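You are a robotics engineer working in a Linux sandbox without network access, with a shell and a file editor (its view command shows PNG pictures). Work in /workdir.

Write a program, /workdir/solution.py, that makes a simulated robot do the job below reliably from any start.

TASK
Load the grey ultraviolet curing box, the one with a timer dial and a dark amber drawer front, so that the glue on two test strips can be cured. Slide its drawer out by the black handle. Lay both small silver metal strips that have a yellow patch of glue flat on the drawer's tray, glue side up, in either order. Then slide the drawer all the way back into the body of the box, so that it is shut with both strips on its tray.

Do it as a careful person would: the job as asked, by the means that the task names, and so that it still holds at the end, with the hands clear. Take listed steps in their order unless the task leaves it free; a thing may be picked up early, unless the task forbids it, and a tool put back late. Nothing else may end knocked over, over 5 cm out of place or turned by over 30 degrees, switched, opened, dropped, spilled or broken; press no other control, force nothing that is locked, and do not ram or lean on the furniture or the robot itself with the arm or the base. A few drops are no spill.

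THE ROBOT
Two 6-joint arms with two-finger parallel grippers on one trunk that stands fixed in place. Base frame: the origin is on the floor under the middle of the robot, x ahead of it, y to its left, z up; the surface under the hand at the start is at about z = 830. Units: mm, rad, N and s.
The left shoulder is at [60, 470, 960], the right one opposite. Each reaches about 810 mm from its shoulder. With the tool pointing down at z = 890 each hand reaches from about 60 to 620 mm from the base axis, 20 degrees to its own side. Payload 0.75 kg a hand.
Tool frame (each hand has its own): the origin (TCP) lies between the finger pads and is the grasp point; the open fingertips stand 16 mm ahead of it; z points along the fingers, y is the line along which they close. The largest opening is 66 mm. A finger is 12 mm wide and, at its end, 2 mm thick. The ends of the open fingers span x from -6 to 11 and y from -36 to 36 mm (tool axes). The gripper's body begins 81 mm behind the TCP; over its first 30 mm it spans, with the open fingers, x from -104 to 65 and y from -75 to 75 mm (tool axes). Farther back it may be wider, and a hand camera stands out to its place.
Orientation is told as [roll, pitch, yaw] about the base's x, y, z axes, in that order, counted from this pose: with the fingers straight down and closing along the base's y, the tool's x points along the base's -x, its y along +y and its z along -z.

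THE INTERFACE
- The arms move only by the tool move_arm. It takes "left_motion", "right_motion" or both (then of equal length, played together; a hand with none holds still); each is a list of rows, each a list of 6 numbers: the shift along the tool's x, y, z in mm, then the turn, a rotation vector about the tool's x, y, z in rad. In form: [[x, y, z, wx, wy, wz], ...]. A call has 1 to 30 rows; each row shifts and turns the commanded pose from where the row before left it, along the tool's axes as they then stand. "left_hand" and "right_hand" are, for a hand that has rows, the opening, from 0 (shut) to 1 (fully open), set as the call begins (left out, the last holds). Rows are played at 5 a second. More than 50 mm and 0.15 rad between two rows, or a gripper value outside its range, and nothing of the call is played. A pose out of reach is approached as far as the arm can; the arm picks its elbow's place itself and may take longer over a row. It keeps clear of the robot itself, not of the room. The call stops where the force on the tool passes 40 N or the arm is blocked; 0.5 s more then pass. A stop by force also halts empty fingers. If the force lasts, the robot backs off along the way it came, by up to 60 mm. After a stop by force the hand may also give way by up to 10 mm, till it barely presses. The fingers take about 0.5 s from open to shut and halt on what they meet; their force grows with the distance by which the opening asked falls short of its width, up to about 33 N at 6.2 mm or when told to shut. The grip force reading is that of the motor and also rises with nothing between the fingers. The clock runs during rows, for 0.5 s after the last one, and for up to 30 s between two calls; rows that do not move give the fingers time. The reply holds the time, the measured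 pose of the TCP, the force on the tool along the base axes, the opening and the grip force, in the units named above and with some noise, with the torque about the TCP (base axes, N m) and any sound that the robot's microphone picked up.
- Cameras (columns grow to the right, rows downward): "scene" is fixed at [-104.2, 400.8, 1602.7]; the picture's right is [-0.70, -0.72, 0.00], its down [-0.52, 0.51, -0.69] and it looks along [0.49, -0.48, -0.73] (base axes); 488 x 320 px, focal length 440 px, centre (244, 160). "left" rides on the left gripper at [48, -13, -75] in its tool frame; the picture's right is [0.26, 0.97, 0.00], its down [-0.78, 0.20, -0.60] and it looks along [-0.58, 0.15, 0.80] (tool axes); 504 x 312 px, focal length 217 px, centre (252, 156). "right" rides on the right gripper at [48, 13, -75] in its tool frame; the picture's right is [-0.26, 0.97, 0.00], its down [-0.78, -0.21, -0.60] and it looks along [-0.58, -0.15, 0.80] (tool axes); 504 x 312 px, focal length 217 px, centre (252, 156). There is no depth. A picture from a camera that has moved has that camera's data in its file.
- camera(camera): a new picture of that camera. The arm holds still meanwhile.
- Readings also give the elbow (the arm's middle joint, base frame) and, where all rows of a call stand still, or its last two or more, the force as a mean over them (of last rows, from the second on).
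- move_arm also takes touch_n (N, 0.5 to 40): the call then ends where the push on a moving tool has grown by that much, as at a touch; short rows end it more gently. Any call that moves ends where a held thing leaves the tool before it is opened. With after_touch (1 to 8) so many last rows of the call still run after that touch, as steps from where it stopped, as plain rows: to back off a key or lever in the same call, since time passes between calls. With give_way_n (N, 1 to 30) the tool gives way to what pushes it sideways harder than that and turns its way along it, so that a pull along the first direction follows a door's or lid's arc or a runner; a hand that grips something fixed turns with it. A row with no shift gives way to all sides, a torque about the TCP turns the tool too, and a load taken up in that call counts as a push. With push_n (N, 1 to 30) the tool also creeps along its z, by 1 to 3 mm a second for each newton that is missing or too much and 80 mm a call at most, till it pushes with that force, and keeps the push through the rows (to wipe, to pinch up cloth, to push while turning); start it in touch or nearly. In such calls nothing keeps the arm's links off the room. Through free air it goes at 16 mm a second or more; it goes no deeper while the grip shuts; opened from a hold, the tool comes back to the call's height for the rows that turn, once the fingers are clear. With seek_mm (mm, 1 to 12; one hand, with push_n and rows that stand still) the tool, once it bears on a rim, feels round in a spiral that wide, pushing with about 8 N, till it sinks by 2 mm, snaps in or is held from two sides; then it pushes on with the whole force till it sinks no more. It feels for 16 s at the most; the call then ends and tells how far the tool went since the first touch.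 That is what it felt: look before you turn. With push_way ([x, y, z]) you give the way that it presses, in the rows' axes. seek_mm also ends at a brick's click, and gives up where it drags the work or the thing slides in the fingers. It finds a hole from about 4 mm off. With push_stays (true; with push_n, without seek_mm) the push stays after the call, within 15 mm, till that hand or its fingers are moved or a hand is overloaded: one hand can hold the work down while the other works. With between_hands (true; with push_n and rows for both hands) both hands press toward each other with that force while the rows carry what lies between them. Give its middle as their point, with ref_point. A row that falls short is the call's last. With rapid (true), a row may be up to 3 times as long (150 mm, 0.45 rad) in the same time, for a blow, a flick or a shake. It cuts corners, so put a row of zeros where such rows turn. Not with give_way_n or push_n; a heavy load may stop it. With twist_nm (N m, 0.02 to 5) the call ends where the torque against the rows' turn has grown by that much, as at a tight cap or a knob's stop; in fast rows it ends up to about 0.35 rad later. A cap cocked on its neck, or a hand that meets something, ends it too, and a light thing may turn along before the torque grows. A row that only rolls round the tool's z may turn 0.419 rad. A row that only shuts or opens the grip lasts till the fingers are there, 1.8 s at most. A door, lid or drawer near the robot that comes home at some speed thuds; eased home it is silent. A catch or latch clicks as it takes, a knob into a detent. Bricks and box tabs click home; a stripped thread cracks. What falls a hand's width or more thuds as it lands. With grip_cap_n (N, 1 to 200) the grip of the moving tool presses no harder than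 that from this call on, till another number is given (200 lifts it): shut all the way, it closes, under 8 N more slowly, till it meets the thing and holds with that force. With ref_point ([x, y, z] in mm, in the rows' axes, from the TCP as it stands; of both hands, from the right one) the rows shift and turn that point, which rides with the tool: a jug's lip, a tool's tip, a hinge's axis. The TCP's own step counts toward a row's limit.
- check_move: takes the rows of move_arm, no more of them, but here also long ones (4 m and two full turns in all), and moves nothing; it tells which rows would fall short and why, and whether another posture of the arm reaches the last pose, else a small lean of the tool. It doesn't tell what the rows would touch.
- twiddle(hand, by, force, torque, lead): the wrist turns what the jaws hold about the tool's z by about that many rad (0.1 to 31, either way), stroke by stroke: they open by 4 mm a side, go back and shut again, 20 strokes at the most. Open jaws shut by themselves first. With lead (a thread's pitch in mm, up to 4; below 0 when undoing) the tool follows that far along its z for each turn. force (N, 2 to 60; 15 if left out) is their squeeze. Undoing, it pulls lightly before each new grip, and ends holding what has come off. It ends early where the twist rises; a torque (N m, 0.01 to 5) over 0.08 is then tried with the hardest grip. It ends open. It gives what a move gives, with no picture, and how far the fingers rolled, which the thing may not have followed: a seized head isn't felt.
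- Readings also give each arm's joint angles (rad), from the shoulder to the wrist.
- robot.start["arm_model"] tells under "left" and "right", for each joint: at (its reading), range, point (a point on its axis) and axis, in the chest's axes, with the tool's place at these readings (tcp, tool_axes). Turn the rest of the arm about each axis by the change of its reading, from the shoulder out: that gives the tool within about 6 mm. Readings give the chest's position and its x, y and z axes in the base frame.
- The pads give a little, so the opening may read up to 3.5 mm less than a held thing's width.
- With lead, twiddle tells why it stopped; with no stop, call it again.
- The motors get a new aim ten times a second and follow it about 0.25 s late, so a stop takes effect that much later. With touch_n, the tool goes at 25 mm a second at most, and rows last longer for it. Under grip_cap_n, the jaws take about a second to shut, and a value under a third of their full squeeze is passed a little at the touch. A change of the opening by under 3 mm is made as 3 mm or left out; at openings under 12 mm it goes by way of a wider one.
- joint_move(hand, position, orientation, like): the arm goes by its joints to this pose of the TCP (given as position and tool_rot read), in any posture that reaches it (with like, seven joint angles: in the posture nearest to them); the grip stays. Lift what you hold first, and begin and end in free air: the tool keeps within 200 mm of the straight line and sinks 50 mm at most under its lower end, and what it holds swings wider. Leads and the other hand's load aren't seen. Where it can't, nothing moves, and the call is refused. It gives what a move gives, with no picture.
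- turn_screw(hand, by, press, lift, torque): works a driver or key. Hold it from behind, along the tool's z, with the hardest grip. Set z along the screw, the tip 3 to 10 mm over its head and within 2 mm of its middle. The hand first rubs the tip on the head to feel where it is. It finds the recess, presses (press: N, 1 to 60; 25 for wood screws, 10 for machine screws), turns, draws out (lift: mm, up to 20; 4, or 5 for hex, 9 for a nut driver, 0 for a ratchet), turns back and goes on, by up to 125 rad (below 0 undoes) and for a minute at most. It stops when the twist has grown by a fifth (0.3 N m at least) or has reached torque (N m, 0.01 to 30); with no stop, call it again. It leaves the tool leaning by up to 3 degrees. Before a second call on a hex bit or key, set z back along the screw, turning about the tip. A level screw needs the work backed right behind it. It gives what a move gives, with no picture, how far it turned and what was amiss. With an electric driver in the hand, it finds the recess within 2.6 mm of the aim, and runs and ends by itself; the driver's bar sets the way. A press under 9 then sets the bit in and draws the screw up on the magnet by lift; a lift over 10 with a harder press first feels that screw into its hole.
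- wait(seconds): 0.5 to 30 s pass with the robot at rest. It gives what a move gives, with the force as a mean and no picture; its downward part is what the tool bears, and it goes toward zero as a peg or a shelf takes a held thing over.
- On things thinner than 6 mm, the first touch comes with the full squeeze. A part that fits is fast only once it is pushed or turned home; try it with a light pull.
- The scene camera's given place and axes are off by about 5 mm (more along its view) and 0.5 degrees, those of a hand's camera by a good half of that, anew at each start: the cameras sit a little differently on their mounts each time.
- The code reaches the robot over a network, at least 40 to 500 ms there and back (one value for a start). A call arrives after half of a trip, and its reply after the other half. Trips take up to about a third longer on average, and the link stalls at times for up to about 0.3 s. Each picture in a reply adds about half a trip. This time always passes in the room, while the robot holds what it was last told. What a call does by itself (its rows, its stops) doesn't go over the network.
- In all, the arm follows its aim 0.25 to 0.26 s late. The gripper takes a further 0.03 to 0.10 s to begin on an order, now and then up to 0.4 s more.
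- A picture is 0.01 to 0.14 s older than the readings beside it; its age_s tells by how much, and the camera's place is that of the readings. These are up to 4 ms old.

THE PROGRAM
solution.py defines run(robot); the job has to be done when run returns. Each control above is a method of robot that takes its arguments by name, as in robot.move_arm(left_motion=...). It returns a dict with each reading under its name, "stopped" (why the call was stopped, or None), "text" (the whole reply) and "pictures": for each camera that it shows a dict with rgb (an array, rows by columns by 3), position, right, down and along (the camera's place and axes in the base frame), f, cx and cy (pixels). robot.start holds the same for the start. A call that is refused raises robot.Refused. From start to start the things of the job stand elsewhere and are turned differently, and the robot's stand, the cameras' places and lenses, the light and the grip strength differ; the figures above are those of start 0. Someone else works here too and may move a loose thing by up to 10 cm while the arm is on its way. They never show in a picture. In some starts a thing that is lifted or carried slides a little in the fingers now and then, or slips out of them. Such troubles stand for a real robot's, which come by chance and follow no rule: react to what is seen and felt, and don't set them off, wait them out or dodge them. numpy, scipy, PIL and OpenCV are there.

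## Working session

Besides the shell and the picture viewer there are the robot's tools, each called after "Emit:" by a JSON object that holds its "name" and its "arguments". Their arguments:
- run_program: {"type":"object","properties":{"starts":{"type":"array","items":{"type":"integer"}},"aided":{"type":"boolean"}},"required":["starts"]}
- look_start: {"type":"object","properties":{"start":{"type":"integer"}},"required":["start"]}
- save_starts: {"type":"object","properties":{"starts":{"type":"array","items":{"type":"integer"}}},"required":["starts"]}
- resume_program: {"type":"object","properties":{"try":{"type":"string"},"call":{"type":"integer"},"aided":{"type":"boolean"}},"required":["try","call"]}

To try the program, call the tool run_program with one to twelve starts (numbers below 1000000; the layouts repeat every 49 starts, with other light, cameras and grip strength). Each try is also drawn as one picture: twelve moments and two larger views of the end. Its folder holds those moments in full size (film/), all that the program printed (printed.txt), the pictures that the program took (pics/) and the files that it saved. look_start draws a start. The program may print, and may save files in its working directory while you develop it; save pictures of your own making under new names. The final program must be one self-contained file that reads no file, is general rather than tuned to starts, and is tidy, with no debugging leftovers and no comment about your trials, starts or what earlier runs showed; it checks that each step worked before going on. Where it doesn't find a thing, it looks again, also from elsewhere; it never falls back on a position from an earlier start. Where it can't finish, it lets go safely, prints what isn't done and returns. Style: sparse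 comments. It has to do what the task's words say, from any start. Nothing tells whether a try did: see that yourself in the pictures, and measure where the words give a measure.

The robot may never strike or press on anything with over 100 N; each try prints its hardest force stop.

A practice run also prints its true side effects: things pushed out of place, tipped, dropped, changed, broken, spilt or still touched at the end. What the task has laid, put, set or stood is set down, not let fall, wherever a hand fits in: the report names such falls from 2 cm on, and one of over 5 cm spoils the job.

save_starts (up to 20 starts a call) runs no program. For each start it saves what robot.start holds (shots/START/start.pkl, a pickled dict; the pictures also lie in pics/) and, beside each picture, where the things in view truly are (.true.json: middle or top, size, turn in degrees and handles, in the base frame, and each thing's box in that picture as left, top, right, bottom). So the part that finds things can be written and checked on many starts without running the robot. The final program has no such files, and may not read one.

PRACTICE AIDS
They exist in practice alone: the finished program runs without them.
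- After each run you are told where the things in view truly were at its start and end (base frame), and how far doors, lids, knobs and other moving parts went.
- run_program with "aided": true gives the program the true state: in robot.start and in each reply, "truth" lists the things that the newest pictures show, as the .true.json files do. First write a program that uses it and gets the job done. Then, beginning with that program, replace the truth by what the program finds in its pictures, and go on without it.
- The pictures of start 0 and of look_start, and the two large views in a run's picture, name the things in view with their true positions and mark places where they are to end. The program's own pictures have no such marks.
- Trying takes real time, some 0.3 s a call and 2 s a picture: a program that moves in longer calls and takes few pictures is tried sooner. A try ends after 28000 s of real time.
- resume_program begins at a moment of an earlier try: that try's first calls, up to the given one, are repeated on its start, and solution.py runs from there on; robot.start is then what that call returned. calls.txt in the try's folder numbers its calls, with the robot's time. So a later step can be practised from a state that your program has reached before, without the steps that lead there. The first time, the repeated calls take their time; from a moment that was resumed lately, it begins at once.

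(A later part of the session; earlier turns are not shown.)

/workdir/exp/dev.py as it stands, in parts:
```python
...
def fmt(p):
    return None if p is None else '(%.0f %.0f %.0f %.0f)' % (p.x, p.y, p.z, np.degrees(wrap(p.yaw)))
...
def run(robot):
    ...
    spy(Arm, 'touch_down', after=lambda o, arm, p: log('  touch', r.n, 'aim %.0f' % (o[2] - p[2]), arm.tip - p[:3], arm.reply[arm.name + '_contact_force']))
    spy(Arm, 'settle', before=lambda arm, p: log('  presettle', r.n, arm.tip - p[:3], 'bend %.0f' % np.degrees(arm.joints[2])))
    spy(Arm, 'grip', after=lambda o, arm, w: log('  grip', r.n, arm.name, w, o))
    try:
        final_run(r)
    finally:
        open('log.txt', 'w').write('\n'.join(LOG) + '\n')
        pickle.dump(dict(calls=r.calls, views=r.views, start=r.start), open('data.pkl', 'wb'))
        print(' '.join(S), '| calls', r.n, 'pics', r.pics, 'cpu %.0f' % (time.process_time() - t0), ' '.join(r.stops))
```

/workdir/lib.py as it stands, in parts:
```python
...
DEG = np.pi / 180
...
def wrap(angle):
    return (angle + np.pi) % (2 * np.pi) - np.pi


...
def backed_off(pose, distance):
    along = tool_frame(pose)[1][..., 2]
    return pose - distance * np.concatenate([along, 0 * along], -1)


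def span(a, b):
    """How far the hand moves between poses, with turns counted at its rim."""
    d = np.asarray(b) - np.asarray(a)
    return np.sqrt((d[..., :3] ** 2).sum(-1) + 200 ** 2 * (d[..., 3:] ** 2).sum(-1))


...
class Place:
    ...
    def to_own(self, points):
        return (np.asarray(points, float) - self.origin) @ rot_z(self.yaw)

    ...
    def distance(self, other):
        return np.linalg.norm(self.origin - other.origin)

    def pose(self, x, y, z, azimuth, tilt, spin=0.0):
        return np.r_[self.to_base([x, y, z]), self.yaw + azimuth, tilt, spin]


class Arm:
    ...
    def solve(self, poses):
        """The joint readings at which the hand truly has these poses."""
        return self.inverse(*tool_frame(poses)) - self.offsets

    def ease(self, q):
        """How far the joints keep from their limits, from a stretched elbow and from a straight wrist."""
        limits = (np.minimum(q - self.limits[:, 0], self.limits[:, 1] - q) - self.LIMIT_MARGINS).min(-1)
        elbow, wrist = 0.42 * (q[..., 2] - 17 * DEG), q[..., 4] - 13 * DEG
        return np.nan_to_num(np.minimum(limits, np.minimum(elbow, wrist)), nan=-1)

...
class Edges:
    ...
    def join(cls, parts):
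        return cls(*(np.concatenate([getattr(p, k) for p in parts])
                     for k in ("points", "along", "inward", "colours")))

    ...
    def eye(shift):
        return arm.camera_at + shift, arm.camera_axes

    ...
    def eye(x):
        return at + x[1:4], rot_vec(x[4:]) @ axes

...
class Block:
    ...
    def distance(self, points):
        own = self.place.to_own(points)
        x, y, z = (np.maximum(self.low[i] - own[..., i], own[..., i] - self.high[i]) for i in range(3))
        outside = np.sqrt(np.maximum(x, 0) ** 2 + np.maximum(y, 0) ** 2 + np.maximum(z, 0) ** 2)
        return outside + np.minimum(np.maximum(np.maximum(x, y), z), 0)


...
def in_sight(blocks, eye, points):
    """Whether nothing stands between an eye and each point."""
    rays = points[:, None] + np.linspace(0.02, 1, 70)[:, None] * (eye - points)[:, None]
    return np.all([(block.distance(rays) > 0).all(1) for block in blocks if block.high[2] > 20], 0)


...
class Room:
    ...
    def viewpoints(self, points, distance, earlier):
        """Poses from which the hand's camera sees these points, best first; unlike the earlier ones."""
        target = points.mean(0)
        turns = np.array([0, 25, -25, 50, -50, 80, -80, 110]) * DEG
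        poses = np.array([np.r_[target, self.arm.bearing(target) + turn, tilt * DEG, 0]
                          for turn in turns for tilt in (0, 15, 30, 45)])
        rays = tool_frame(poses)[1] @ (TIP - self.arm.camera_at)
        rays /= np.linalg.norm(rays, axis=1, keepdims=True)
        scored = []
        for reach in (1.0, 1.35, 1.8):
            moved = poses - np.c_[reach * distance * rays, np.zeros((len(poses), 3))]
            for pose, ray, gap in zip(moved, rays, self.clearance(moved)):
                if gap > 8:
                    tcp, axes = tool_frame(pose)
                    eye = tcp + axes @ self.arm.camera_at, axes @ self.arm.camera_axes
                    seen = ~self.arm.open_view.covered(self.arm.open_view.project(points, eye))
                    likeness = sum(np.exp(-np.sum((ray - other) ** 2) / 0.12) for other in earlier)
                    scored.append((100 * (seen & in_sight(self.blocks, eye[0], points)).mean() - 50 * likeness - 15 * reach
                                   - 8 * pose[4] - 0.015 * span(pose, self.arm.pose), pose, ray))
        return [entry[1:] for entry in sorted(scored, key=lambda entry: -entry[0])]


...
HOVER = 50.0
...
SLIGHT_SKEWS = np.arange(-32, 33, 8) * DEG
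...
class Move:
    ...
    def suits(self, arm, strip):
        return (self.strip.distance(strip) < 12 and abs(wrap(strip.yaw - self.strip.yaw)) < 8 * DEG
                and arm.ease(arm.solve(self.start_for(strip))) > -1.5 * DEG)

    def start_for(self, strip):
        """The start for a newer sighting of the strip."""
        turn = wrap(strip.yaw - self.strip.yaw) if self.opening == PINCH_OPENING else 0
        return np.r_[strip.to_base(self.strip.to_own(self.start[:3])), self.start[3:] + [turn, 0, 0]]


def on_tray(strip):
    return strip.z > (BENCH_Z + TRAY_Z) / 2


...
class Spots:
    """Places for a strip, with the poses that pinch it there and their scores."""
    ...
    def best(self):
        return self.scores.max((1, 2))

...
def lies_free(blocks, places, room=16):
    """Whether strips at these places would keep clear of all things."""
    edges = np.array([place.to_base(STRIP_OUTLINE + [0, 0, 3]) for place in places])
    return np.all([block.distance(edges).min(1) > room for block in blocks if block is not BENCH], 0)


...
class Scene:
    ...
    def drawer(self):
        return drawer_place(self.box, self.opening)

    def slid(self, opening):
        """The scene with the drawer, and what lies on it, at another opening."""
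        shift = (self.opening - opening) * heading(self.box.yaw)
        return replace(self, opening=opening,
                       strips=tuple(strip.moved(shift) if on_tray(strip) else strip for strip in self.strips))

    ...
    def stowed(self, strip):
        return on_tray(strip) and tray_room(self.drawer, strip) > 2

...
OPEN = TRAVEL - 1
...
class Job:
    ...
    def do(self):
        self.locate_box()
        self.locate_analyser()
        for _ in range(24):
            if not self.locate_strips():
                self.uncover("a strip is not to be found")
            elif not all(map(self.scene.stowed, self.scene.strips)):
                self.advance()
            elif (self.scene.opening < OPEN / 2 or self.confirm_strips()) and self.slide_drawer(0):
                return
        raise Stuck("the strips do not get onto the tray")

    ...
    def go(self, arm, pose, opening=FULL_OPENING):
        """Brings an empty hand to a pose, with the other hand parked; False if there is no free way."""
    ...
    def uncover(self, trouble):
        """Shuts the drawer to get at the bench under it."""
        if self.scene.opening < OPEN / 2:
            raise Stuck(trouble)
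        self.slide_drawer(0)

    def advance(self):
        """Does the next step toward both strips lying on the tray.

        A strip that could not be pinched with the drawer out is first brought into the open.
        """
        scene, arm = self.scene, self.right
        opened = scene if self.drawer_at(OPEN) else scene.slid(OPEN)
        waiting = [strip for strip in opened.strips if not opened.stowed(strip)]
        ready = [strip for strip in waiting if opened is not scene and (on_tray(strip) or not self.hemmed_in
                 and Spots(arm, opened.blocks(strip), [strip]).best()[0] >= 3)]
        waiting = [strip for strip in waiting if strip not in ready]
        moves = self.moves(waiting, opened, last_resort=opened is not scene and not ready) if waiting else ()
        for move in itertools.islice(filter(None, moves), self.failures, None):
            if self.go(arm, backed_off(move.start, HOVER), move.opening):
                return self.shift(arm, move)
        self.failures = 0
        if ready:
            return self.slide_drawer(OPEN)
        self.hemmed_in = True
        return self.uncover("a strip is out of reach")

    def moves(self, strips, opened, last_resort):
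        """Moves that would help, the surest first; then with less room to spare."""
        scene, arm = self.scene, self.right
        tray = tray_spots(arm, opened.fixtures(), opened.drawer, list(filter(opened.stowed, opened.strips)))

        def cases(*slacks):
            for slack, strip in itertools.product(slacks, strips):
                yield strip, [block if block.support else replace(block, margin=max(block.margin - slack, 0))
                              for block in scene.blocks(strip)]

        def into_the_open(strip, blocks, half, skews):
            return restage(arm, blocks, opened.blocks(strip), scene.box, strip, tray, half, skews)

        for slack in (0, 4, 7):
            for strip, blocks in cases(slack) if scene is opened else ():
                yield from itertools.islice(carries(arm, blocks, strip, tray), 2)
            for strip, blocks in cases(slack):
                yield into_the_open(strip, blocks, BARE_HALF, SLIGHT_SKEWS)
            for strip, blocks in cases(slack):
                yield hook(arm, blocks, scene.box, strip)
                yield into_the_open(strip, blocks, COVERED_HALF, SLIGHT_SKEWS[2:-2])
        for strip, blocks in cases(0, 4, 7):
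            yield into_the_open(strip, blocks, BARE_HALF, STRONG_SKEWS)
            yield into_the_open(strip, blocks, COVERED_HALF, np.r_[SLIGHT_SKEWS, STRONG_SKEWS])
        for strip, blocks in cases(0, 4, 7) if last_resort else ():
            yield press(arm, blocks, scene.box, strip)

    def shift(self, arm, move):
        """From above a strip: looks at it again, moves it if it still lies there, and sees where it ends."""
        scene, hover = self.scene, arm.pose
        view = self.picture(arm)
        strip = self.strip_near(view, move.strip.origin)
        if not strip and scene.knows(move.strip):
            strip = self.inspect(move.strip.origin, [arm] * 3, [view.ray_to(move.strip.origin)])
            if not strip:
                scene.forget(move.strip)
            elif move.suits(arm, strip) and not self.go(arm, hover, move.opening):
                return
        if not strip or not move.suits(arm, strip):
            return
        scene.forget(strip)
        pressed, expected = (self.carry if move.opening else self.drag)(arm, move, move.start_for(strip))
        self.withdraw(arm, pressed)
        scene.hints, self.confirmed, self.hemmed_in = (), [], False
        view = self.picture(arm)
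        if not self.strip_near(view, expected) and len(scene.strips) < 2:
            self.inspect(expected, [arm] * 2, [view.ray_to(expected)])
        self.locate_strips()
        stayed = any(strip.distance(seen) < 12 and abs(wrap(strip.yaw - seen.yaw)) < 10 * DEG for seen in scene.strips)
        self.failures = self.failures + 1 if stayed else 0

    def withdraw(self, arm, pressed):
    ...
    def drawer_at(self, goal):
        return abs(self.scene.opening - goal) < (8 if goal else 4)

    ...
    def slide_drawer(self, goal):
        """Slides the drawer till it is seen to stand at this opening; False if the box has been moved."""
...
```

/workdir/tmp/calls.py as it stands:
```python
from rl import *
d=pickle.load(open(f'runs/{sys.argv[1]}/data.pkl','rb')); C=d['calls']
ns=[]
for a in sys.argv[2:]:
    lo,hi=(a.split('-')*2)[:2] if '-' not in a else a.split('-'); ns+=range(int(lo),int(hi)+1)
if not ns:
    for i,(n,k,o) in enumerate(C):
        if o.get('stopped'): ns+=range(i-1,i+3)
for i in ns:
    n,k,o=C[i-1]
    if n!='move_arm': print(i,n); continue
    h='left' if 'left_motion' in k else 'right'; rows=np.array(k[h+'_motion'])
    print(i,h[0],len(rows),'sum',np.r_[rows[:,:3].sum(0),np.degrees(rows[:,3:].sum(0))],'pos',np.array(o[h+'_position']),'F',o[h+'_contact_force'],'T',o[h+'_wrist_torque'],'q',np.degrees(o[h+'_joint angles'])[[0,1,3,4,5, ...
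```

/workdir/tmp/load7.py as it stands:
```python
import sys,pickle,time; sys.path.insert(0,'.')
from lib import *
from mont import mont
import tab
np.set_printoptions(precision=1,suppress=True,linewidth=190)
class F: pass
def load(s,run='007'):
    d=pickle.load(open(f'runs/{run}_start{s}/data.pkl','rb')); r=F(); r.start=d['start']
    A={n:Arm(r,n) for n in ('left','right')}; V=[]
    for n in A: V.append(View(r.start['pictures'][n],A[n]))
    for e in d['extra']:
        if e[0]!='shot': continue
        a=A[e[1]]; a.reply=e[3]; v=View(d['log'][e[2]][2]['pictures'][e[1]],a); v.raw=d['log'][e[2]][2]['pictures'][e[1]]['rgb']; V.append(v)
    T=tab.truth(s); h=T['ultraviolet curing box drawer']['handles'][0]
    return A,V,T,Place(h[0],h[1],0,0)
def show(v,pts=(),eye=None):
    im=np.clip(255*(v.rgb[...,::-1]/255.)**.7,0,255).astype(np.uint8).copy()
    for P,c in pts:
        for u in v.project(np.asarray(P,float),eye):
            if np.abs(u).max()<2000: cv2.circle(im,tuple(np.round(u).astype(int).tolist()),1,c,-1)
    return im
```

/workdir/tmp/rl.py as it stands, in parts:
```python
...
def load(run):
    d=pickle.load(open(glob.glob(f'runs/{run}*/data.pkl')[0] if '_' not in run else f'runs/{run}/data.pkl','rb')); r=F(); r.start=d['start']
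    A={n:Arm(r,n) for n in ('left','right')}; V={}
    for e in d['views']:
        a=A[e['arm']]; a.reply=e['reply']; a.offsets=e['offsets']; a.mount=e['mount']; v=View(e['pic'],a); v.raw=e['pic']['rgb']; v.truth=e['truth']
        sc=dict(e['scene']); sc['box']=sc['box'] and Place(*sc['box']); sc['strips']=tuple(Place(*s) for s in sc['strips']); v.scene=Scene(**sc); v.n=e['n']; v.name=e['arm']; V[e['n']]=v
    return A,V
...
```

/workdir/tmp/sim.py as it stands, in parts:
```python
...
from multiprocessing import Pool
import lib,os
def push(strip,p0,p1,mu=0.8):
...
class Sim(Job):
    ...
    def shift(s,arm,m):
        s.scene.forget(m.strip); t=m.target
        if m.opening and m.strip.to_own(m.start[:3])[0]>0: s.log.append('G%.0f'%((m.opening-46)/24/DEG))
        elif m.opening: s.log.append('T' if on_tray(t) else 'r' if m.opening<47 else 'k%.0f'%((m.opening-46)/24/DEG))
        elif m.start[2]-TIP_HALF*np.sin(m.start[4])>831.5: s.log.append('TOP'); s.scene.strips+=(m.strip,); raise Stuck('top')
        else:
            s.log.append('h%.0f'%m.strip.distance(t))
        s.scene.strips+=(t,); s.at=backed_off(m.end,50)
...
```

```bash
cd /workdir && python tmp/calls.py 024_start27 108-123; python tmp/calls.py 024_start27 141-148; python - <<'EOF'
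import pickle
C=pickle.load(open('/workdir/runs/024_start27/data.pkl','rb'))['calls']
print(C[110][2]['stopped'])
EOF
```

```text
108 r 7 sum [-43.    3.8 -30.3  -1.   -2.    1.9] pos [ 582.1 -139.   859.1] F [0.3, -1.8, -9.8] T [0.23, -0.08, 0.3] q [ 41.9  41.5  79.  -59.6  36.4  85.1] w 23.9 
109 r 7 sum [  9.1  41.  -39.8  -4.4   1.   -4.5] pos [545.9 -97.9 882.2] F [8.7, 9.8, -8.3] T [-0.07, -0.06, -0.01] q [ 46.8  37.9  80.6 -56.   36.8  80.1] w 23.9 
110 r 19 sum [-35.9 152.4  74.8 -33.5   2.7 -28.7] pos [552.5  82.8 882.8] F [-1.6, -2.3, 4.0] T [-0.25, 0.35, 0.1] q [47.5 64.  29.6  4.9 39.8 -4.1] w 23.9 
111 r 3 sum [-22.    4.9 -17.7  -0.2  -2.3   0.1] pos [551.2  82.3 877.3] F [15.3, 16.8, 0.7] T [-0.4, 0.24, 0.01] q [47.5 63.7 31.1  5.1 38.7 -4.1] w 23.9 STOP
112 r 3 sum [-23.    3.3 -18.    0.1  -2.5  -0.2] pos [552.4  82.5 880.2] F [11.0, 11.8, 2.1] T [-0.33, 0.24, 0.04] q [47.5 63.4 31.4  4.8 38.1 -4.1] w 23.9 STOP
113 r 3 sum [-14.7   5.3 -13.8  -0.6  -1.    0.5] pos [550.4  82.4 877.3] F [-0.8, -0.2, 0.8] T [-0.25, 0.16, -0.01] q [47.5 63.4 31.7  5.1 38.5 -3.8] w 23.9 STOP
114 r 3 sum [-27.5   3.6 -18.4   0.1  -3.3  -1. ] pos [550.9  84.1 885.6] F [-3.3, -3.4, -0.1] T [0.24, -0.33, -0.07] q [47.6 62.3 33.   5.3 37.  -4.3] w 23.6 STOP
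115 r 3 sum [ 7.7 -4.5  6.3  0.4  1.2  0.2] pos [552.5  80.6 878.8] F [-26.5, -27.9, 0.2] T [0.33, -0.26, 0.0] q [47.4 63.1 32.2  4.7 38.  -4. ] w 23.6 
116 r 3 sum [-4.5  4.  -1.8 -0.2 -0.6 -0.2] pos [553.9  81.9 883.4] F [-24.5, -27.6, 0.7] T [0.3, -0.27, -0.02] q [47.4 63.5 30.5  4.7 38.9 -3.9] w 23.6 
117 r 3 sum [-19.7   2.9 -17.   -0.1  -2.   -0.2] pos [552.6  82.1 880.5] F [17.0, 17.4, -4.9] T [0.04, -0.06, 0.0] q [47.5 63.2 31.7  4.8 38.  -4.3] w 23.6 
118 r 4 sum [ 3.8  0.1  2.3 -0.3 -0.1  0.3] pos [551.1  82.1 875.7] F [-8.3, -8.7, -2.7] T [0.34, -0.2, -0.04] q [47.5 63.1 32.9  5.2 37.  -4.3] w 23.6 STOP
119 r 3 sum [-6.4  2.9 -6.3  0.  -0.3 -0.2] pos [550.5  81.1 874.6] F [-3.2, -4.3, -4.9] T [0.4, -0.23, -0.01] q [47.6 63.1 32.8  4.2 37.7 -3.8] w 23.6 
120 r 3 sum [ 7.  -0.2  6.7 -0.   0.1 -0. ] pos [551.6  82.3 876.2] F [15.4, 16.1, 0.9] T [-0.37, 0.28, 0.01] q [47.6 62.9 33.2  4.2 36.7 -3.8] w 23.6 
121 r 3 sum [ 8.1 -0.1  6.1 -0.1  0.6 -0. ] pos [550.2  83.2 874.9] F [10.6, 10.7, 3.3] T [-0.38, 0.27, 0.01] q [47.7 62.9 33.6  5.  36.2 -4.5] w 23.6 
122 r 3 sum [ 5.5  0.   4.2 -0.1  0.4  0. ] pos [550.4  83.3 874.4] F [-10.9, -13.8, 3.6] T [-0.12, 0.19, 0.05] q [47.7 62.9 33.6  4.6 36.1 -4.3] w 23.6 
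123 r 4 sum [0. 0. 0. 0. 0. 0.] pos [550.1  83.4 874. ] F [-11.8, -11.5, 2.4] T [0.18, -0.29, 0.04] q [47.7 63.  33.6  4.8 36.1 -4.3] w 36.6 
141 r 3 sum [-1.1 -0.   2.4 -0.2 -0.7 -0.1] pos [461.6  50.2 889.8] F [-26.3, -22.8, -0.7] T [0.11, -0.35, -0.18] q [ 41.7  58.4  37.4  40.9  67.9 -69.2] w 23.9 
142 r 4 sum [-13.5  -3.4 -19.4   2.1  -1.2  -0.8] pos [461.7  49.8 887.5] F [28.5, 25.4, -3.6] T [-0.26, 0.21, 0.22] q [ 41.6  57.7  39.4  41.6  66.4 -69.7] w 23.6 
143 r 3 sum [ 6.1  0.2  5.9 -0.3  0.3  0.4] pos [461.9  49.8 887.5] F [26.6, 23.5, -0.3] T [-0.37, 0.22, 0.24] q [ 41.6  57.5  39.8  42.   66.  -70.4] w 23.6 
144 r 3 sum [ 6.2  0.3  6.1 -0.4  0.3  0.4] pos [462.4  49.9 887.6] F [23.3, 20.1, 2.8] T [-0.23, 0.22, 0.29] q [ 41.6  57.2  40.5  42.1  65.4 -70.5] w 23.6 
145 r 3 sum [ 6.4  0.3  6.2 -0.4  0.3  0.4] pos [462.9  49.9 888. ] F [-24.4, -21.8, 0.0] T [0.29, -0.19, -0.22] q [ 41.6  57.4  40.1  41.9  65.6 -70.4] w 23.6 
146 r 3 sum [ 6.6  0.3  6.3 -0.4  0.3  0.4] pos [463.5  50.7 887.8] F [-11.9, -10.7, 6.0] T [-0.16, -0.01, 0.05] q [ 41.5  57.4  40.2  42.4  65.3 -70.8] w 23.6 
147 r 4 sum [0. 0. 0. 0. 0. 0.] pos [464.3  50.5 887.5] F [-1.0, -1.8, 8.5] T [-0.09, -0.25, -0.07] q [ 41.4  57.4  40.2  42.6  65.2 -71.2] w 36.6 
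148 r 8 sum [-26.1   4.4 -75.3   0.8  -1.   -1.6] pos [465.1  15.  927.5] F [-6.7, -5.0, -6.6] T [0.2, -0.25, -0.25] q [ 38.6  49.7  47.1  42.4  69.2 -72.5] w 36.6 
stopped in row 3 (right hand): the force on the tool passed its limit at 40 N (the readings are from after the stop); the commanded pose is now the measured one
```

```bash
cd /workdir && sed -i "s/        s.scene.forget(m.strip); t=m.target$/        s.scene.forget(m.strip); t=m.target; s.hemmed_in=False\n        if os.environ.get('V'): print([(*s.scene.box.to_own(p.origin)[:2].round(),round(np.degrees(wrap(p.yaw)))) for p in (m.strip,t,*s.scene.strips)],np.degrees(m.end[3:5]))/" tmp/sim.py && sed -i 's/^import lib,os/import lib,os; np.set_printoptions(legacy="1.25")/' tmp/sim.py && V=1 OUT=-10 OMP_NUM_THREADS=1 python tmp/sim.py 0 35; V=1 OUT=0 OMP_NUM_THREADS=1 python tmp/sim.py 0 35
```

```text
35/0 460,200 O T S r O T 34s
[(-9.0, -337.0, 147), (-29.0, -70.0, -130), (-129.0, -145.0, 95)] [50. 46.]
[(-129.0, -145.0, 95), (-130.0, -210.0, 90), (170.0, -70.0, -130)] [90. 22.]
[(-130.0, -210.0, 90), (-93.0, -25.0, 100), (-29.0, -70.0, -130)] [100.  46.]
1 of 1
35/0 460,200 r O T T 5s
[(-124.0, -136.0, 95), (-130.0, -210.0, 90), (-1.0, -331.0, 147)] [90. 22.]
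[(-1.0, -331.0, 147), (-29.0, -70.0, -120), (-130.0, -210.0, 90)] [60. 50.]
[(-130.0, -210.0, 90), (-93.0, -25.0, 100), (-29.0, -70.0, -120)] [100.  46.]
1 of 1
```

```bash
cd /workdir && python - <<'EOF'
p='src/70_job.py'; s=open(p).read()
a=s.index('    def advance(self):'); b=s.index('    def moves(')
s=s[:a]+'''    def advance(self):
        """Does the next step toward both strips lying on the tray.

        A strip that the open drawer would hem in is first brought into the open. After a move that
        left a strip where it was, the next best move is taken.
        """
        scene, is_open = self.scene, self.drawer_at(OPEN)
        opened = scene if is_open else scene.slid(OPEN)
        waiting = [strip for strip in opened.strips if not opened.stowed(strip)]
        ready = [strip for strip in waiting if not is_open and (on_tray(strip) or self.handy(strip, opened))]
        waiting = [strip for strip in waiting if strip not in ready]
        moves = self.moves(waiting, opened, last_resort=not is_open and not ready) if waiting else ()
        for move in itertools.islice(filter(None, moves), self.failures, None):
            if self.go(self.right, backed_off(move.start, HOVER), move.opening):
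                self.shift(self.right, move)
                return
        self.failures = 0
        if ready:
            self.slide_drawer(OPEN)
        else:
            self.hemmed_in = True
            self.uncover("a strip is out of reach")

    def handy(self, strip, opened):
        """Whether a strip on the bench can be pinched and lifted with the drawer out."""
        blocks = opened.blocks(strip)
        return (not self.hemmed_in and lies_free(blocks, [strip], 4)[0]
                and Spots(self.right, blocks, [strip]).best()[0] >= 3)

'''+s[b:]
s=s.replace('''        stayed = any(strip.distance(seen) < 12 and abs(wrap(strip.yaw - seen.yaw)) < 10 * DEG for seen in scene.strips)
        self.failures = self.failures + 1 if stayed else 0
''','''        self.failures = self.failures + 1 if any(map(strip.matches, scene.strips)) else 0
''')
s=s.replace("for _ in range(24):","for _ in range(30):")
open(p,'w').write(s)
p='src/60_plan.py'; s=open(p).read()
s=s.replace('''        return (self.strip.distance(strip) < 12 and abs(wrap(strip.yaw - self.strip.yaw)) < 8 * DEG
                and arm.ease(arm.solve(self.start_for(strip))) > -1.5 * DEG)
''','''        return self.strip.matches(strip) and arm.ease(arm.solve(self.start_for(strip))) > -1.5 * DEG
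''')
open(p,'w').write(s)
p='src/00_head.py'; s=open(p).read()
s=s.replace('''    def pose(self, x, y, z''','''    def matches(self, other):
        return self.distance(other) < 12 and abs(wrap(self.yaw - other.yaw)) < 8 * DEG

    def pose(self, x, y, z''')
open(p,'w').write(s)
p='src/50_room.py'; s=open(p).read()
s=s.replace('''                    likeness = sum(np.exp(-np.sum((ray - other) ** 2) / 0.12) for other in earlier)
                    scored.append((100 * (seen & in_sight(self.blocks, eye[0], points)).mean() - 50 * likeness - 15 * reach
                                   - 8 * pose[4] - 0.015 * span(pose, self.arm.pose), pose, ray))
''','''                    share = (seen & in_sight(self.blocks, eye[0], points)).mean()
                    likeness = sum(np.exp(-np.sum((ray - other) ** 2) / 0.12) for other in earlier)
                    effort = 15 * reach + 8 * pose[4] + 0.015 * span(pose, self.arm.pose)
                    scored.append((100 * share - 50 * likeness - effort, pose, ray))
''')
open(p,'w').write(s)
p='exp/dev.py'; s=open(p).read()
s=s.replace("print(' '.join(S), '| calls'","print(' '.join(S), '| on', [fmt(job.scene.drawer.__class__(*job.scene.drawer.to_own(s.origin), s.yaw)) for job in J for s in job.scene.strips], 'calls'")
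open(p,'w').write(s)
EOF
./build.sh exp/dev.py; awk 'length>120 {print FILENAME": "FNR}' src/*.py; python -m pyflakes lib.py 2>&1 | head
```

```text
python3.13: No module named pyflakes
```

Emit:
{"name": "run_program", "arguments": {"starts": [98,99,100,103,105,106,108,109], "aided": true}}

```text
start 98: the program ran to its end; ended at 282 s after 145 calls; force stops 0; side effects: none; picture: runs/025_start98/film.png
truly, at the start (base frame, mm): ultraviolet curing box drawer middle [587.0, 150.0, 867.0], slid to 0.0 (shut 0.0, open 200.0); glued coupon middle [303.0, -1.0, 834.0], turned -169.0 degrees; glued coupon middle [413.0, 126.0, 835.0], turned 101.0 degrees; ultraviolet curing box timer dial middle [490.0, 50.0, 1002.0], turned to 0.0 degrees (shut 0.0, open 160.0); ultraviolet curing box power button middle [497.0, 265.0, 978.0], slid to -0.0 (shut 0.0, open 3.0); ultraviolet curing box start button middle [497.0, 200.0, 978.0], slid to -0.0 (shut 0.0, open 3.0); ultraviolet curing box middle [650.0, 150.0, 945.0], turned -90.0 degrees; sheet mould middle [477.0, 510.0, 841.0], turned -90.0 degrees; mould top plate middle [546.0, 510.0, 853.0], turned -90.0 degrees; sixth compounding bench drawer middle [432.0, 95.0, 659.0], slid to 0.0 (shut 0.0, open 360.0)
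truly, at the end (base frame, mm): ultraviolet curing box drawer middle [587.0, 150.0, 867.0], slid to 0.0 (shut 0.0, open 200.0); moisture analyser power button middle [465.0, -300.0, 903.0], slid to -0.0 (shut 0.0, open 3.0); moisture analyser start button middle [465.0, -400.0, 903.0], slid to -0.0 (shut 0.0, open 3.0); compression button middle [350.0, -482.0, 836.0], turned -95.0 degrees; sheet mould middle [477.0, 510.0, 841.0], turned -90.0 degrees; mould top plate middle [546.0, 510.0, 853.0], turned -90.0 degrees; moisture analyser lid middle [598.0, -350.0, 964.0], turned to -0.0 degrees (shut 0.0, open 85.0); ultraviolet curing box start button middle [497.0, 200.0, 978.0], slid to -0.0 (shut 0.0, open 3.0); sheet mould middle [477.0, 710.0, 841.0], turned -90.0 degrees; mould top plate middle [546.0, 710.0, 853.0], turned -90.0 degrees; moisture analyser middle [600.0, -350.0, 905.0], turned -90.0 degrees; ultraviolet curing box timer dial middle [490.0, 50.0, 1002.0], turned to 0.0 degrees (shut 0.0, open 160.0)
truly, parts that move: ultraviolet curing box drawer slides from 0 (shut) to 200 (open) mm: 0 at the start, 0 to 200 on the way, 0 at the end; ultraviolet curing box timer dial turns from 0 (shut) to 160 (open) degrees: 0 at the start, 0 to 0 on the way, 0 at the end; ultraviolet curing box power button slides from 0 (shut) to 3 (open) mm: -0 at the start, -0 to -0 on the way, -0 at the end; ultraviolet curing box start button slides from 0 (shut) to 3 (open) mm: -0 at the start, -0 to -0 on the way, -0 at the end; sixth compounding bench drawer slides from 0 (shut) to 360 (open) mm: 0 at the start, 0 to 0 on the way, 0 at the end; moisture analyser lid turns from 0 (shut) to 85 (open) degrees: -0 at the start, -0 to -0 on the way, -0 at the end; moisture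 analyser power button slides from 0 (shut) to 3 (open) mm: -0 at the start, -0 to -0 on the way, -0 at the end; hot press pump lever turns from 0 (shut) to 28 (open) degrees: -0 at the start, -0 to -0 on the way, -0 at the end
Done: the drawer is shut with both strips on its tray.
i i k24 i r i (1) O (199) T i T i (199) S (1) | on ['(164 -70 862 49)', '(96 -35 862 100)'] calls 145 pics 25 cpu 13

start 99: the program ran to its end; ended at 225 s after 113 calls; force stops 0; side effects: none; picture: runs/025_start99/film.png
truly, at the start (base frame, mm): ultraviolet curing box drawer middle [587.0, 200.0, 867.0], slid to 0.0 (shut 0.0, open 200.0); glued coupon middle [286.0, 87.0, 834.0], turned 66.0 degrees; glued coupon middle [336.0, -38.0, 835.0], turned -81.0 degrees; ultraviolet curing box timer dial middle [490.0, 100.0, 1002.0], turned to 0.0 degrees (shut 0.0, open 160.0); ultraviolet curing box start button middle [497.0, 250.0, 978.0], slid to -0.0 (shut 0.0, open 3.0); ultraviolet curing box power button middle [497.0, 315.0, 978.0], slid to -0.0 (shut 0.0, open 3.0); ultraviolet curing box middle [650.0, 200.0, 945.0], turned -90.0 degrees; moisture analyser lid middle [598.0, -300.0, 964.0], turned to -0.0 degrees (shut 0.0, open 85.0); sixth compounding bench drawer middle [432.0, 145.0, 659.0], slid to 0.0 (shut 0.0, open 360.0)
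truly, at the end (base frame, mm): ultraviolet curing box drawer middle [587.0, 200.0, 867.0], slid to 0.0 (shut 0.0, open 200.0); moisture analyser start button middle [465.0, -350.0, 903.0], slid to -0.0 (shut 0.0, open 3.0); moisture analyser power button middle [465.0, -250.0, 903.0], slid to -0.0 (shut 0.0, open 3.0); ultraviolet curing box power button middle [498.0, 315.0, 978.0], slid to -0.0 (shut 0.0, open 3.0); moisture analyser lid middle [598.0, -300.0, 964.0], turned to -0.0 degrees (shut 0.0, open 85.0); sheet mould middle [477.0, 560.0, 841.0], turned -90.0 degrees; compression button middle [288.0, -520.0, 836.0], turned -95.0 degrees; ultraviolet curing box start button middle [498.0, 250.0, 978.0], slid to -0.0 (shut 0.0, open 3.0); mould top plate middle [546.0, 560.0, 853.0], turned -90.0 degrees; compression button middle [358.0, -520.0, 836.0], turned -90.0 degrees; moisture analyser middle [600.0, -300.0, 905.0], turned -90.0 degrees; beaker middle [370.0, -660.0, 879.0], turned -90.0 degrees
truly, parts that move: ultraviolet curing box drawer slides from 0 (shut) to 200 (open) mm: 0 at the start, 0 to 200 on the way, 0 at the end; ultraviolet curing box timer dial turns from 0 (shut) to 160 (open) degrees: 0 at the start, 0 to 0 on the way, 0 at the end; ultraviolet curing box start button slides from 0 (shut) to 3 (open) mm: -0 at the start, -0 to -0 on the way, -0 at the end; ultraviolet curing box power button slides from 0 (shut) to 3 (open) mm: -0 at the start, -0 to -0 on the way, -0 at the end; moisture analyser lid turns from 0 (shut) to 85 (open) degrees: -0 at the start, -0 to -0 on the way, -0 at the end; sixth compounding bench drawer slides from 0 (shut) to 360 (open) mm: 0 at the start, 0 to 0 on the way, 0 at the end; moisture analyser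 power button slides from 0 (shut) to 3 (open) mm: -0 at the start, -0 to -0 on the way, -0 at the end; moisture analyser start button slides from 0 (shut) to 3 (open) mm: -0 at the start, -0 to -0 on the way, -0 at the end
Done: the drawer is shut with both strips on its tray.
i i r (0) O (199) T T (199) S (-0) | on ['(169 -65 862 -131)', '(92 -55 862 99)'] calls 113 pics 18 cpu 7

start 100: the program ran to its end; ended at 306 s after 169 calls; force stops 1, the hardest at 40 N; side effects: none; picture: runs/025_start100/film.png
truly, at the start (base frame, mm): ultraviolet curing box drawer middle [637.0, 100.0, 867.0], slid to 0.0 (shut 0.0, open 200.0); glued coupon middle [337.0, -83.0, 834.0], turned -59.0 degrees; glued coupon middle [514.0, -232.0, 835.0], turned 99.0 degrees; ultraviolet curing box start button middle [547.0, 150.0, 978.0], slid to -0.0 (shut 0.0, open 3.0); ultraviolet curing box power button middle [547.0, 215.0, 978.0], slid to -0.0 (shut 0.0, open 3.0); ultraviolet curing box timer dial middle [540.0, 0.0, 1002.0], turned to 0.0 degrees (shut 0.0, open 160.0); ultraviolet curing box middle [700.0, 100.0, 945.0], turned -90.0 degrees; moisture analyser power button middle [515.0, -350.0, 903.0], slid to -0.0 (shut 0.0, open 3.0); sixth compounding bench drawer middle [482.0, 45.0, 659.0], slid to 0.0 (shut 0.0, open 360.0); sheet mould middle [527.0, 460.0, 841.0], turned -90.0 degrees; mould top plate middle [596.0, 460.0, 853.0], turned -90.0 degrees
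truly, at the end (base frame, mm): ultraviolet curing box drawer middle [637.0, 100.0, 867.0], slid to 0.0 (shut 0.0, open 200.0); moisture analyser power button middle [515.0, -350.0, 903.0], slid to -0.0 (shut 0.0, open 3.0); moisture analyser start button middle [515.0, -450.0, 903.0], slid to -0.0 (shut 0.0, open 3.0); sheet mould middle [527.0, 460.0, 841.0], turned -90.0 degrees; mould top plate middle [596.0, 460.0, 853.0], turned -90.0 degrees; compression button middle [400.0, -570.0, 836.0], turned -95.0 degrees; sheet mould middle [527.0, 660.0, 841.0], turned -90.0 degrees; mould top plate middle [596.0, 660.0, 853.0], turned -90.0 degrees; moisture analyser lid middle [648.0, -400.0, 964.0], turned to -0.0 degrees (shut 0.0, open 85.0); ultraviolet curing box timer dial middle [540.0, 0.0, 1002.0], turned to 0.0 degrees (shut 0.0, open 160.0); hot press pump lever middle [563.0, 845.0, 1073.0], turned to -0.0 degrees (shut 0.0, open 28.0); ultraviolet curing box start button middle [547.0, 150.0, 978.0], slid to -0.0 (shut 0.0, open 3.0)
truly, parts that move: ultraviolet curing box drawer slides from 0 (shut) to 200 (open) mm: 0 at the start, 0 to 200 on the way, 0 at the end; ultraviolet curing box start button slides from 0 (shut) to 3 (open) mm: -0 at the start, -0 to -0 on the way, -0 at the end; ultraviolet curing box power button slides from 0 (shut) to 3 (open) mm: -0 at the start, -0 to -0 on the way, -0 at the end; ultraviolet curing box timer dial turns from 0 (shut) to 160 (open) degrees: 0 at the start, 0 to 0 on the way, 0 at the end; moisture analyser power button slides from 0 (shut) to 3 (open) mm: -0 at the start, -0 to -0 on the way, -0 at the end; sixth compounding bench drawer slides from 0 (shut) to 360 (open) mm: 0 at the start, 0 to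 0 on the way, 0 at the end; moisture analyser lid turns from 0 (shut) to 85 (open) degrees: -0 at the start, -0 to -0 on the way, -0 at the end; moisture analyser start button slides from 0 (shut) to 3 (open) mm: -0 at the start, -0 to -0 on the way, -0 at the end
Done: the drawer is shut with both strips on its tray.
i i i r i (1) O (199) T T LETGO T LETGO i T i (199) S (1) | on ['(169 -75 862 -130)', '(100 -60 862 100)'] calls 169 pics 30 cpu 17 F slip slip

start 103: the program ran to its end; ended at 197 s after 92 calls; force stops 0; side effects: none; picture: runs/025_start103/film.png
truly, at the start (base frame, mm): ultraviolet curing box drawer middle [687.0, 100.0, 867.0], slid to 0.0 (shut 0.0, open 200.0); glued coupon middle [571.0, -138.0, 834.0], turned 58.0 degrees; glued coupon middle [432.0, -182.0, 835.0], turned 110.0 degrees; ultraviolet curing box timer dial middle [590.0, 0.0, 1002.0], turned to 0.0 degrees (shut 0.0, open 160.0); ultraviolet curing box start button middle [597.0, 150.0, 978.0], slid to -0.0 (shut 0.0, open 3.0); ultraviolet curing box power button middle [597.0, 215.0, 978.0], slid to -0.0 (shut 0.0, open 3.0); moisture analyser start button middle [565.0, -450.0, 903.0], slid to -0.0 (shut 0.0, open 3.0); ultraviolet curing box middle [750.0, 100.0, 945.0], turned -90.0 degrees
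truly, at the end (base frame, mm): ultraviolet curing box drawer middle [687.0, 100.0, 867.0], slid to 0.0 (shut 0.0, open 200.0); moisture analyser power button middle [565.0, -350.0, 903.0], slid to -0.0 (shut 0.0, open 3.0); moisture analyser start button middle [565.0, -450.0, 903.0], slid to -0.0 (shut 0.0, open 3.0); sheet mould middle [577.0, 460.0, 841.0], turned -90.0 degrees; mould top plate middle [646.0, 460.0, 853.0], turned -90.0 degrees; sheet mould middle [577.0, 660.0, 841.0], turned -90.0 degrees; mould top plate middle [646.0, 660.0, 853.0], turned -90.0 degrees; ultraviolet curing box timer dial middle [590.0, 0.0, 1002.0], turned to 0.0 degrees (shut 0.0, open 160.0); moisture analyser lid middle [698.0, -400.0, 964.0], turned to -0.0 degrees (shut 0.0, open 85.0)
truly, parts that move: ultraviolet curing box drawer slides from 0 (shut) to 200 (open) mm: 0 at the start, 0 to 200 on the way, 0 at the end; ultraviolet curing box timer dial turns from 0 (shut) to 160 (open) degrees: 0 at the start, 0 to 0 on the way, 0 at the end; ultraviolet curing box start button slides from 0 (shut) to 3 (open) mm: -0 at the start, -0 to -0 on the way, -0 at the end; ultraviolet curing box power button slides from 0 (shut) to 3 (open) mm: -0 at the start, -0 to -0 on the way, -0 at the end; moisture analyser start button slides from 0 (shut) to 3 (open) mm: -0 at the start, -0 to -0 on the way, -0 at the end; moisture analyser lid turns from 0 (shut) to 85 (open) degrees: -0 at the start, -0 to -0 on the way, -0 at the end; moisture analyser power button slides from 0 (shut) to 3 (open) mm: -0 at the start, -0 to -0 on the way, -0 at the end; sixth compounding bench drawer slides from 0 (shut) to 360 (open) mm: 0 at the start, 0 to 0 on the way, 0 at the end
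Done: the drawer is shut with both strips on its tray.
i i (1) O (200) T T i (199) S (1) | on ['(171 -66 862 57)', '(106 -54 862 89)'] calls 92 pics 18 cpu 6

start 105: the program ran to its end; ended at 186 s after 90 calls; force stops 0; side effects: none; picture: runs/025_start105/film.png
truly, at the start (base frame, mm): ultraviolet curing box drawer middle [587.0, 150.0, 867.0], slid to 0.0 (shut 0.0, open 200.0); glued coupon middle [400.0, -161.0, 834.0], turned -130.0 degrees; glued coupon middle [450.0, -69.0, 835.0], turned 42.0 degrees; ultraviolet curing box start button middle [497.0, 200.0, 978.0], slid to -0.0 (shut 0.0, open 3.0); ultraviolet curing box power button middle [497.0, 265.0, 978.0], slid to -0.0 (shut 0.0, open 3.0); ultraviolet curing box timer dial middle [490.0, 50.0, 1002.0], turned to 0.0 degrees (shut 0.0, open 160.0); ultraviolet curing box middle [650.0, 150.0, 945.0], turned -90.0 degrees; moisture analyser lid middle [598.0, -350.0, 964.0], turned to -0.0 degrees (shut 0.0, open 85.0)
truly, at the end (base frame, mm): ultraviolet curing box drawer middle [587.0, 150.0, 867.0], slid to 0.0 (shut 0.0, open 200.0); moisture analyser power button middle [465.0, -300.0, 903.0], slid to -0.0 (shut 0.0, open 3.0); moisture analyser start button middle [465.0, -400.0, 903.0], slid to -0.0 (shut 0.0, open 3.0); sheet mould middle [477.0, 510.0, 841.0], turned -90.0 degrees; mould top plate middle [546.0, 510.0, 853.0], turned -90.0 degrees; moisture analyser lid middle [598.0, -350.0, 964.0], turned to -0.0 degrees (shut 0.0, open 85.0); ultraviolet curing box start button middle [497.0, 200.0, 978.0], slid to -0.0 (shut 0.0, open 3.0); moisture analyser middle [600.0, -350.0, 905.0], turned -90.0 degrees; compression button middle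 [480.0, -570.0, 836.0], turned -95.0 degrees; ultraviolet curing box timer dial middle [490.0, 50.0, 1002.0], turned to 0.0 degrees (shut 0.0, open 160.0)
truly, parts that move: ultraviolet curing box drawer slides from 0 (shut) to 200 (open) mm: 0 at the start, 0 to 200 on the way, 0 at the end; ultraviolet curing box start button slides from 0 (shut) to 3 (open) mm: -0 at the start, -0 to -0 on the way, -0 at the end; ultraviolet curing box power button slides from 0 (shut) to 3 (open) mm: -0 at the start, -0 to -0 on the way, -0 at the end; ultraviolet curing box timer dial turns from 0 (shut) to 160 (open) degrees: 0 at the start, 0 to 0 on the way, 0 at the end; moisture analyser lid turns from 0 (shut) to 85 (open) degrees: -0 at the start, -0 to -0 on the way, -0 at the end; sixth compounding bench drawer slides from 0 (shut) to 360 (open) mm: 0 at the start, 0 to 0 on the way, 0 at the end; moisture analyser power button slides from 0 (shut) to 3 (open) mm: -0 at the start, -0 to -0 on the way, -0 at the end; hot press pump lever turns from 0 (shut) to 28 (open) degrees: -0 at the start, -0 to -0 on the way, -0 at the end
Done: the drawer is shut with both strips on its tray.
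i (3) O (199) T T i (199) S (3) | on ['(115 -61 862 -118)', '(169 -65 862 59)'] calls 90 pics 16 cpu 6

start 106: the program ran to its end; ended at 336 s after 163 calls; force stops 1, the hardest at 40 N; side effects: none; picture: runs/025_start106/film.png
truly, at the start (base frame, mm): ultraviolet curing box drawer middle [587.0, 100.0, 867.0], slid to 0.0 (shut 0.0, open 200.0); glued coupon middle [359.0, -254.0, 834.0], turned 113.0 degrees; glued coupon middle [492.0, -227.0, 835.0], turned -76.0 degrees; hot press pump lever middle [513.0, 845.0, 1073.0], turned to -0.0 degrees (shut 0.0, open 28.0); ultraviolet curing box timer dial middle [490.0, 0.0, 1002.0], turned to 0.0 degrees (shut 0.0, open 160.0); sheet mould middle [477.0, 660.0, 841.0], turned -90.0 degrees; mould top plate middle [546.0, 660.0, 853.0], turned -90.0 degrees; moisture analyser power button middle [465.0, -350.0, 903.0], slid to -0.0 (shut 0.0, open 3.0); sheet mould middle [477.0, 460.0, 841.0], turned -90.0 degrees; mould top plate middle [546.0, 460.0, 853.0], turned -90.0 degrees; moisture analyser lid middle [598.0, -400.0, 964.0], turned to -0.0 degrees (shut 0.0, open 85.0); moisture analyser middle [600.0, -400.0, 905.0], turned -90.0 degrees; ultraviolet curing box middle [650.0, 100.0, 945.0], turned -90.0 degrees; fifth compounding bench drawer middle [432.0, 495.0, 659.0], slid to 0.0 (shut 0.0, open 360.0)
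truly, at the end (base frame, mm): ultraviolet curing box drawer middle [587.0, 100.0, 867.0], slid to 0.0 (shut 0.0, open 200.0); moisture analyser power button middle [465.0, -350.0, 903.0], slid to -0.0 (shut 0.0, open 3.0); moisture analyser start button middle [465.0, -450.0, 903.0], slid to -0.0 (shut 0.0, open 3.0); sheet mould middle [477.0, 460.0, 841.0], turned -90.0 degrees; mould top plate middle [546.0, 460.0, 853.0], turned -90.0 degrees; moisture analyser lid middle [598.0, -400.0, 964.0], turned to -0.0 degrees (shut 0.0, open 85.0); sheet mould middle [477.0, 660.0, 841.0], turned -90.0 degrees; mould top plate middle [546.0, 660.0, 853.0], turned -90.0 degrees; ultraviolet curing box timer dial middle [490.0, 0.0, 1002.0], turned to 0.0 degrees (shut 0.0, open 160.0); hot press pump lever middle [513.0, 845.0, 1073.0], turned to -0.0 degrees (shut 0.0, open 28.0); moisture analyser middle [600.0, -400.0, 905.0], turned -90.0 degrees; ultraviolet curing box start button middle [498.0, 150.0, 978.0], slid to -0.0 (shut 0.0, open 3.0); compression button middle [401.0, -620.0, 836.0], turned -95.0 degrees
truly, parts that move: ultraviolet curing box drawer slides from 0 (shut) to 200 (open) mm: 0 at the start, 0 to 199 on the way, 0 at the end; hot press pump lever turns from 0 (shut) to 28 (open) degrees: -0 at the start, -0 to -0 on the way, -0 at the end; ultraviolet curing box timer dial turns from 0 (shut) to 160 (open) degrees: 0 at the start, 0 to 0 on the way, 0 at the end; moisture analyser power button slides from 0 (shut) to 3 (open) mm: -0 at the start, -0 to -0 on the way, -0 at the end; moisture analyser lid turns from 0 (shut) to 85 (open) degrees: -0 at the start, -0 to -0 on the way, -0 at the end; fifth compounding bench drawer slides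 from 0 (shut) to 360 (open) mm: 0 at the start, 0 to 0 on the way, 0 at the end; ultraviolet curing box start button slides from 0 (shut) to 3 (open) mm: -0 at the start, -0 to -0 on the way, -0 at the end; ultraviolet curing box power button slides from 0 (shut) to 3 (open) mm: -0 at the start, -0 to -0 on the way, -0 at the end
Trouble: the drawer does not slide shut
Not done: drawer not shut
i i (4) O (196) T i k32 T i (197) S (4) S (4) S (5) S (5) | on ['(130 -39 862 -130)', '(179 -68 862 50)'] calls 163 pics 27 cpu 14 F

start 108: the program ran to its end; ended at 235 s after 126 calls; force stops 0; side effects: none; picture: runs/025_start108/film.png
truly, at the start (base frame, mm): ultraviolet curing box drawer middle [637.0, 150.0, 867.0], slid to 0.0 (shut 0.0, open 200.0); glued coupon middle [378.0, -11.0, 834.0], turned 160.0 degrees; glued coupon middle [397.0, -148.0, 835.0], turned -111.0 degrees; ultraviolet curing box timer dial middle [540.0, 50.0, 1002.0], turned to 0.0 degrees (shut 0.0, open 160.0); sheet mould middle [527.0, 710.0, 841.0], turned -90.0 degrees; mould top plate middle [596.0, 710.0, 853.0], turned -90.0 degrees; sheet mould middle [527.0, 510.0, 841.0], turned -90.0 degrees; mould top plate middle [596.0, 510.0, 853.0], turned -90.0 degrees; ultraviolet curing box start button middle [547.0, 200.0, 978.0], slid to -0.0 (shut 0.0, open 3.0); moisture analyser start button middle [515.0, -400.0, 903.0], slid to -0.0 (shut 0.0, open 3.0)
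truly, at the end (base frame, mm): ultraviolet curing box drawer middle [637.0, 150.0, 867.0], slid to 0.0 (shut 0.0, open 200.0); moisture analyser power button middle [515.0, -300.0, 903.0], slid to -0.0 (shut 0.0, open 3.0); moisture analyser start button middle [515.0, -400.0, 903.0], slid to -0.0 (shut 0.0, open 3.0); sheet mould middle [527.0, 510.0, 841.0], turned -90.0 degrees; ultraviolet curing box power button middle [548.0, 265.0, 978.0], slid to -0.0 (shut 0.0, open 3.0); mould top plate middle [596.0, 510.0, 853.0], turned -90.0 degrees; moisture analyser lid middle [648.0, -350.0, 964.0], turned to -0.0 degrees (shut 0.0, open 85.0); ultraviolet curing box start button middle [547.0, 200.0, 978.0], slid to -0.0 (shut 0.0, open 3.0); compression button middle [458.0, -570.0, 836.0], turned -95.0 degrees; ultraviolet curing box timer dial middle [540.0, 50.0, 1002.0], turned to 0.0 degrees (shut 0.0, open 160.0)
truly, parts that move: ultraviolet curing box drawer slides from 0 (shut) to 200 (open) mm: 0 at the start, 0 to 200 on the way, 0 at the end; ultraviolet curing box timer dial turns from 0 (shut) to 160 (open) degrees: 0 at the start, 0 to 0 on the way, 0 at the end; ultraviolet curing box start button slides from 0 (shut) to 3 (open) mm: -0 at the start, -0 to -0 on the way, -0 at the end; moisture analyser start button slides from 0 (shut) to 3 (open) mm: -0 at the start, -0 to -0 on the way, -0 at the end; moisture analyser lid turns from 0 (shut) to 85 (open) degrees: -0 at the start, -0 to -0 on the way, -0 at the end; ultraviolet curing box power button slides from 0 (shut) to 3 (open) mm: -0 at the start, -0 to -0 on the way, -0 at the end; sixth compounding bench drawer slides from 0 (shut) to 360 (open) mm: 0 at the start, 0 to 0 on the way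, 0 at the end; moisture analyser power button slides from 0 (shut) to 3 (open) mm: -0 at the start, -0 to -0 on the way, -0 at the end
Done: the drawer is shut with both strips on its tray.
i i r (1) O (199) T T i (199) S (1) | on ['(116 -28 862 -80)', '(175 -79 862 -130)'] calls 126 pics 21 cpu 9

start 109: the program ran to its end; ended at 232 s after 115 calls; force stops 0; side effects: none; picture: runs/025_start109/film.png
truly, at the start (base frame, mm): ultraviolet curing box drawer middle [687.0, 150.0, 867.0], slid to 0.0 (shut 0.0, open 200.0); glued coupon middle [563.0, -142.0, 834.0], turned 153.0 degrees; glued coupon middle [494.0, -31.0, 835.0], turned -90.0 degrees; ultraviolet curing box start button middle [597.0, 200.0, 978.0], slid to -0.0 (shut 0.0, open 3.0); ultraviolet curing box power button middle [597.0, 265.0, 978.0], slid to -0.0 (shut 0.0, open 3.0); ultraviolet curing box timer dial middle [590.0, 50.0, 1002.0], turned to 0.0 degrees (shut 0.0, open 160.0); ultraviolet curing box middle [750.0, 150.0, 945.0], turned -90.0 degrees; sixth compounding bench drawer middle [532.0, 95.0, 659.0], slid to 0.0 (shut 0.0, open 360.0); sheet mould middle [577.0, 510.0, 841.0], turned -90.0 degrees; mould top plate middle [646.0, 510.0, 853.0], turned -90.0 degrees
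truly, at the end (base frame, mm): ultraviolet curing box drawer middle [687.0, 150.0, 867.0], slid to 0.0 (shut 0.0, open 200.0); moisture analyser power button middle [565.0, -300.0, 903.0], slid to -0.0 (shut 0.0, open 3.0); moisture analyser start button middle [565.0, -400.0, 903.0], slid to -0.0 (shut 0.0, open 3.0); sheet mould middle [577.0, 510.0, 841.0], turned -90.0 degrees; mould top plate middle [646.0, 510.0, 853.0], turned -90.0 degrees; ultraviolet curing box start button middle [597.0, 200.0, 978.0], slid to -0.0 (shut 0.0, open 3.0); moisture analyser lid middle [698.0, -350.0, 964.0], turned to -0.0 degrees (shut 0.0, open 85.0)
truly, parts that move: ultraviolet curing box drawer slides from 0 (shut) to 200 (open) mm: 0 at the start, 0 to 200 on the way, 0 at the end; ultraviolet curing box start button slides from 0 (shut) to 3 (open) mm: -0 at the start, -0 to -0 on the way, -0 at the end; ultraviolet curing box power button slides from 0 (shut) to 3 (open) mm: -0 at the start, -0 to -0 on the way, -0 at the end; ultraviolet curing box timer dial turns from 0 (shut) to 160 (open) degrees: 0 at the start, 0 to 0 on the way, 0 at the end; sixth compounding bench drawer slides from 0 (shut) to 360 (open) mm: 0 at the start, 0 to 0 on the way, 0 at the end; moisture analyser lid turns from 0 (shut) to 85 (open) degrees: -0 at the start, -0 to -0 on the way, -0 at the end; moisture analyser power button slides from 0 (shut) to 3 (open) mm: -0 at the start, -0 to -0 on the way, -0 at the end; moisture analyser start button slides from 0 (shut) to 3 (open) mm: -0 at the start, -0 to -0 on the way, -0 at the end
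Done: the drawer is shut with both strips on its tray.
r (0) O (199) T T i (199) S (0) | on ['(114 -71 862 87)', '(181 -70 862 -129)'] calls 115 pics 18 cpu 8
```

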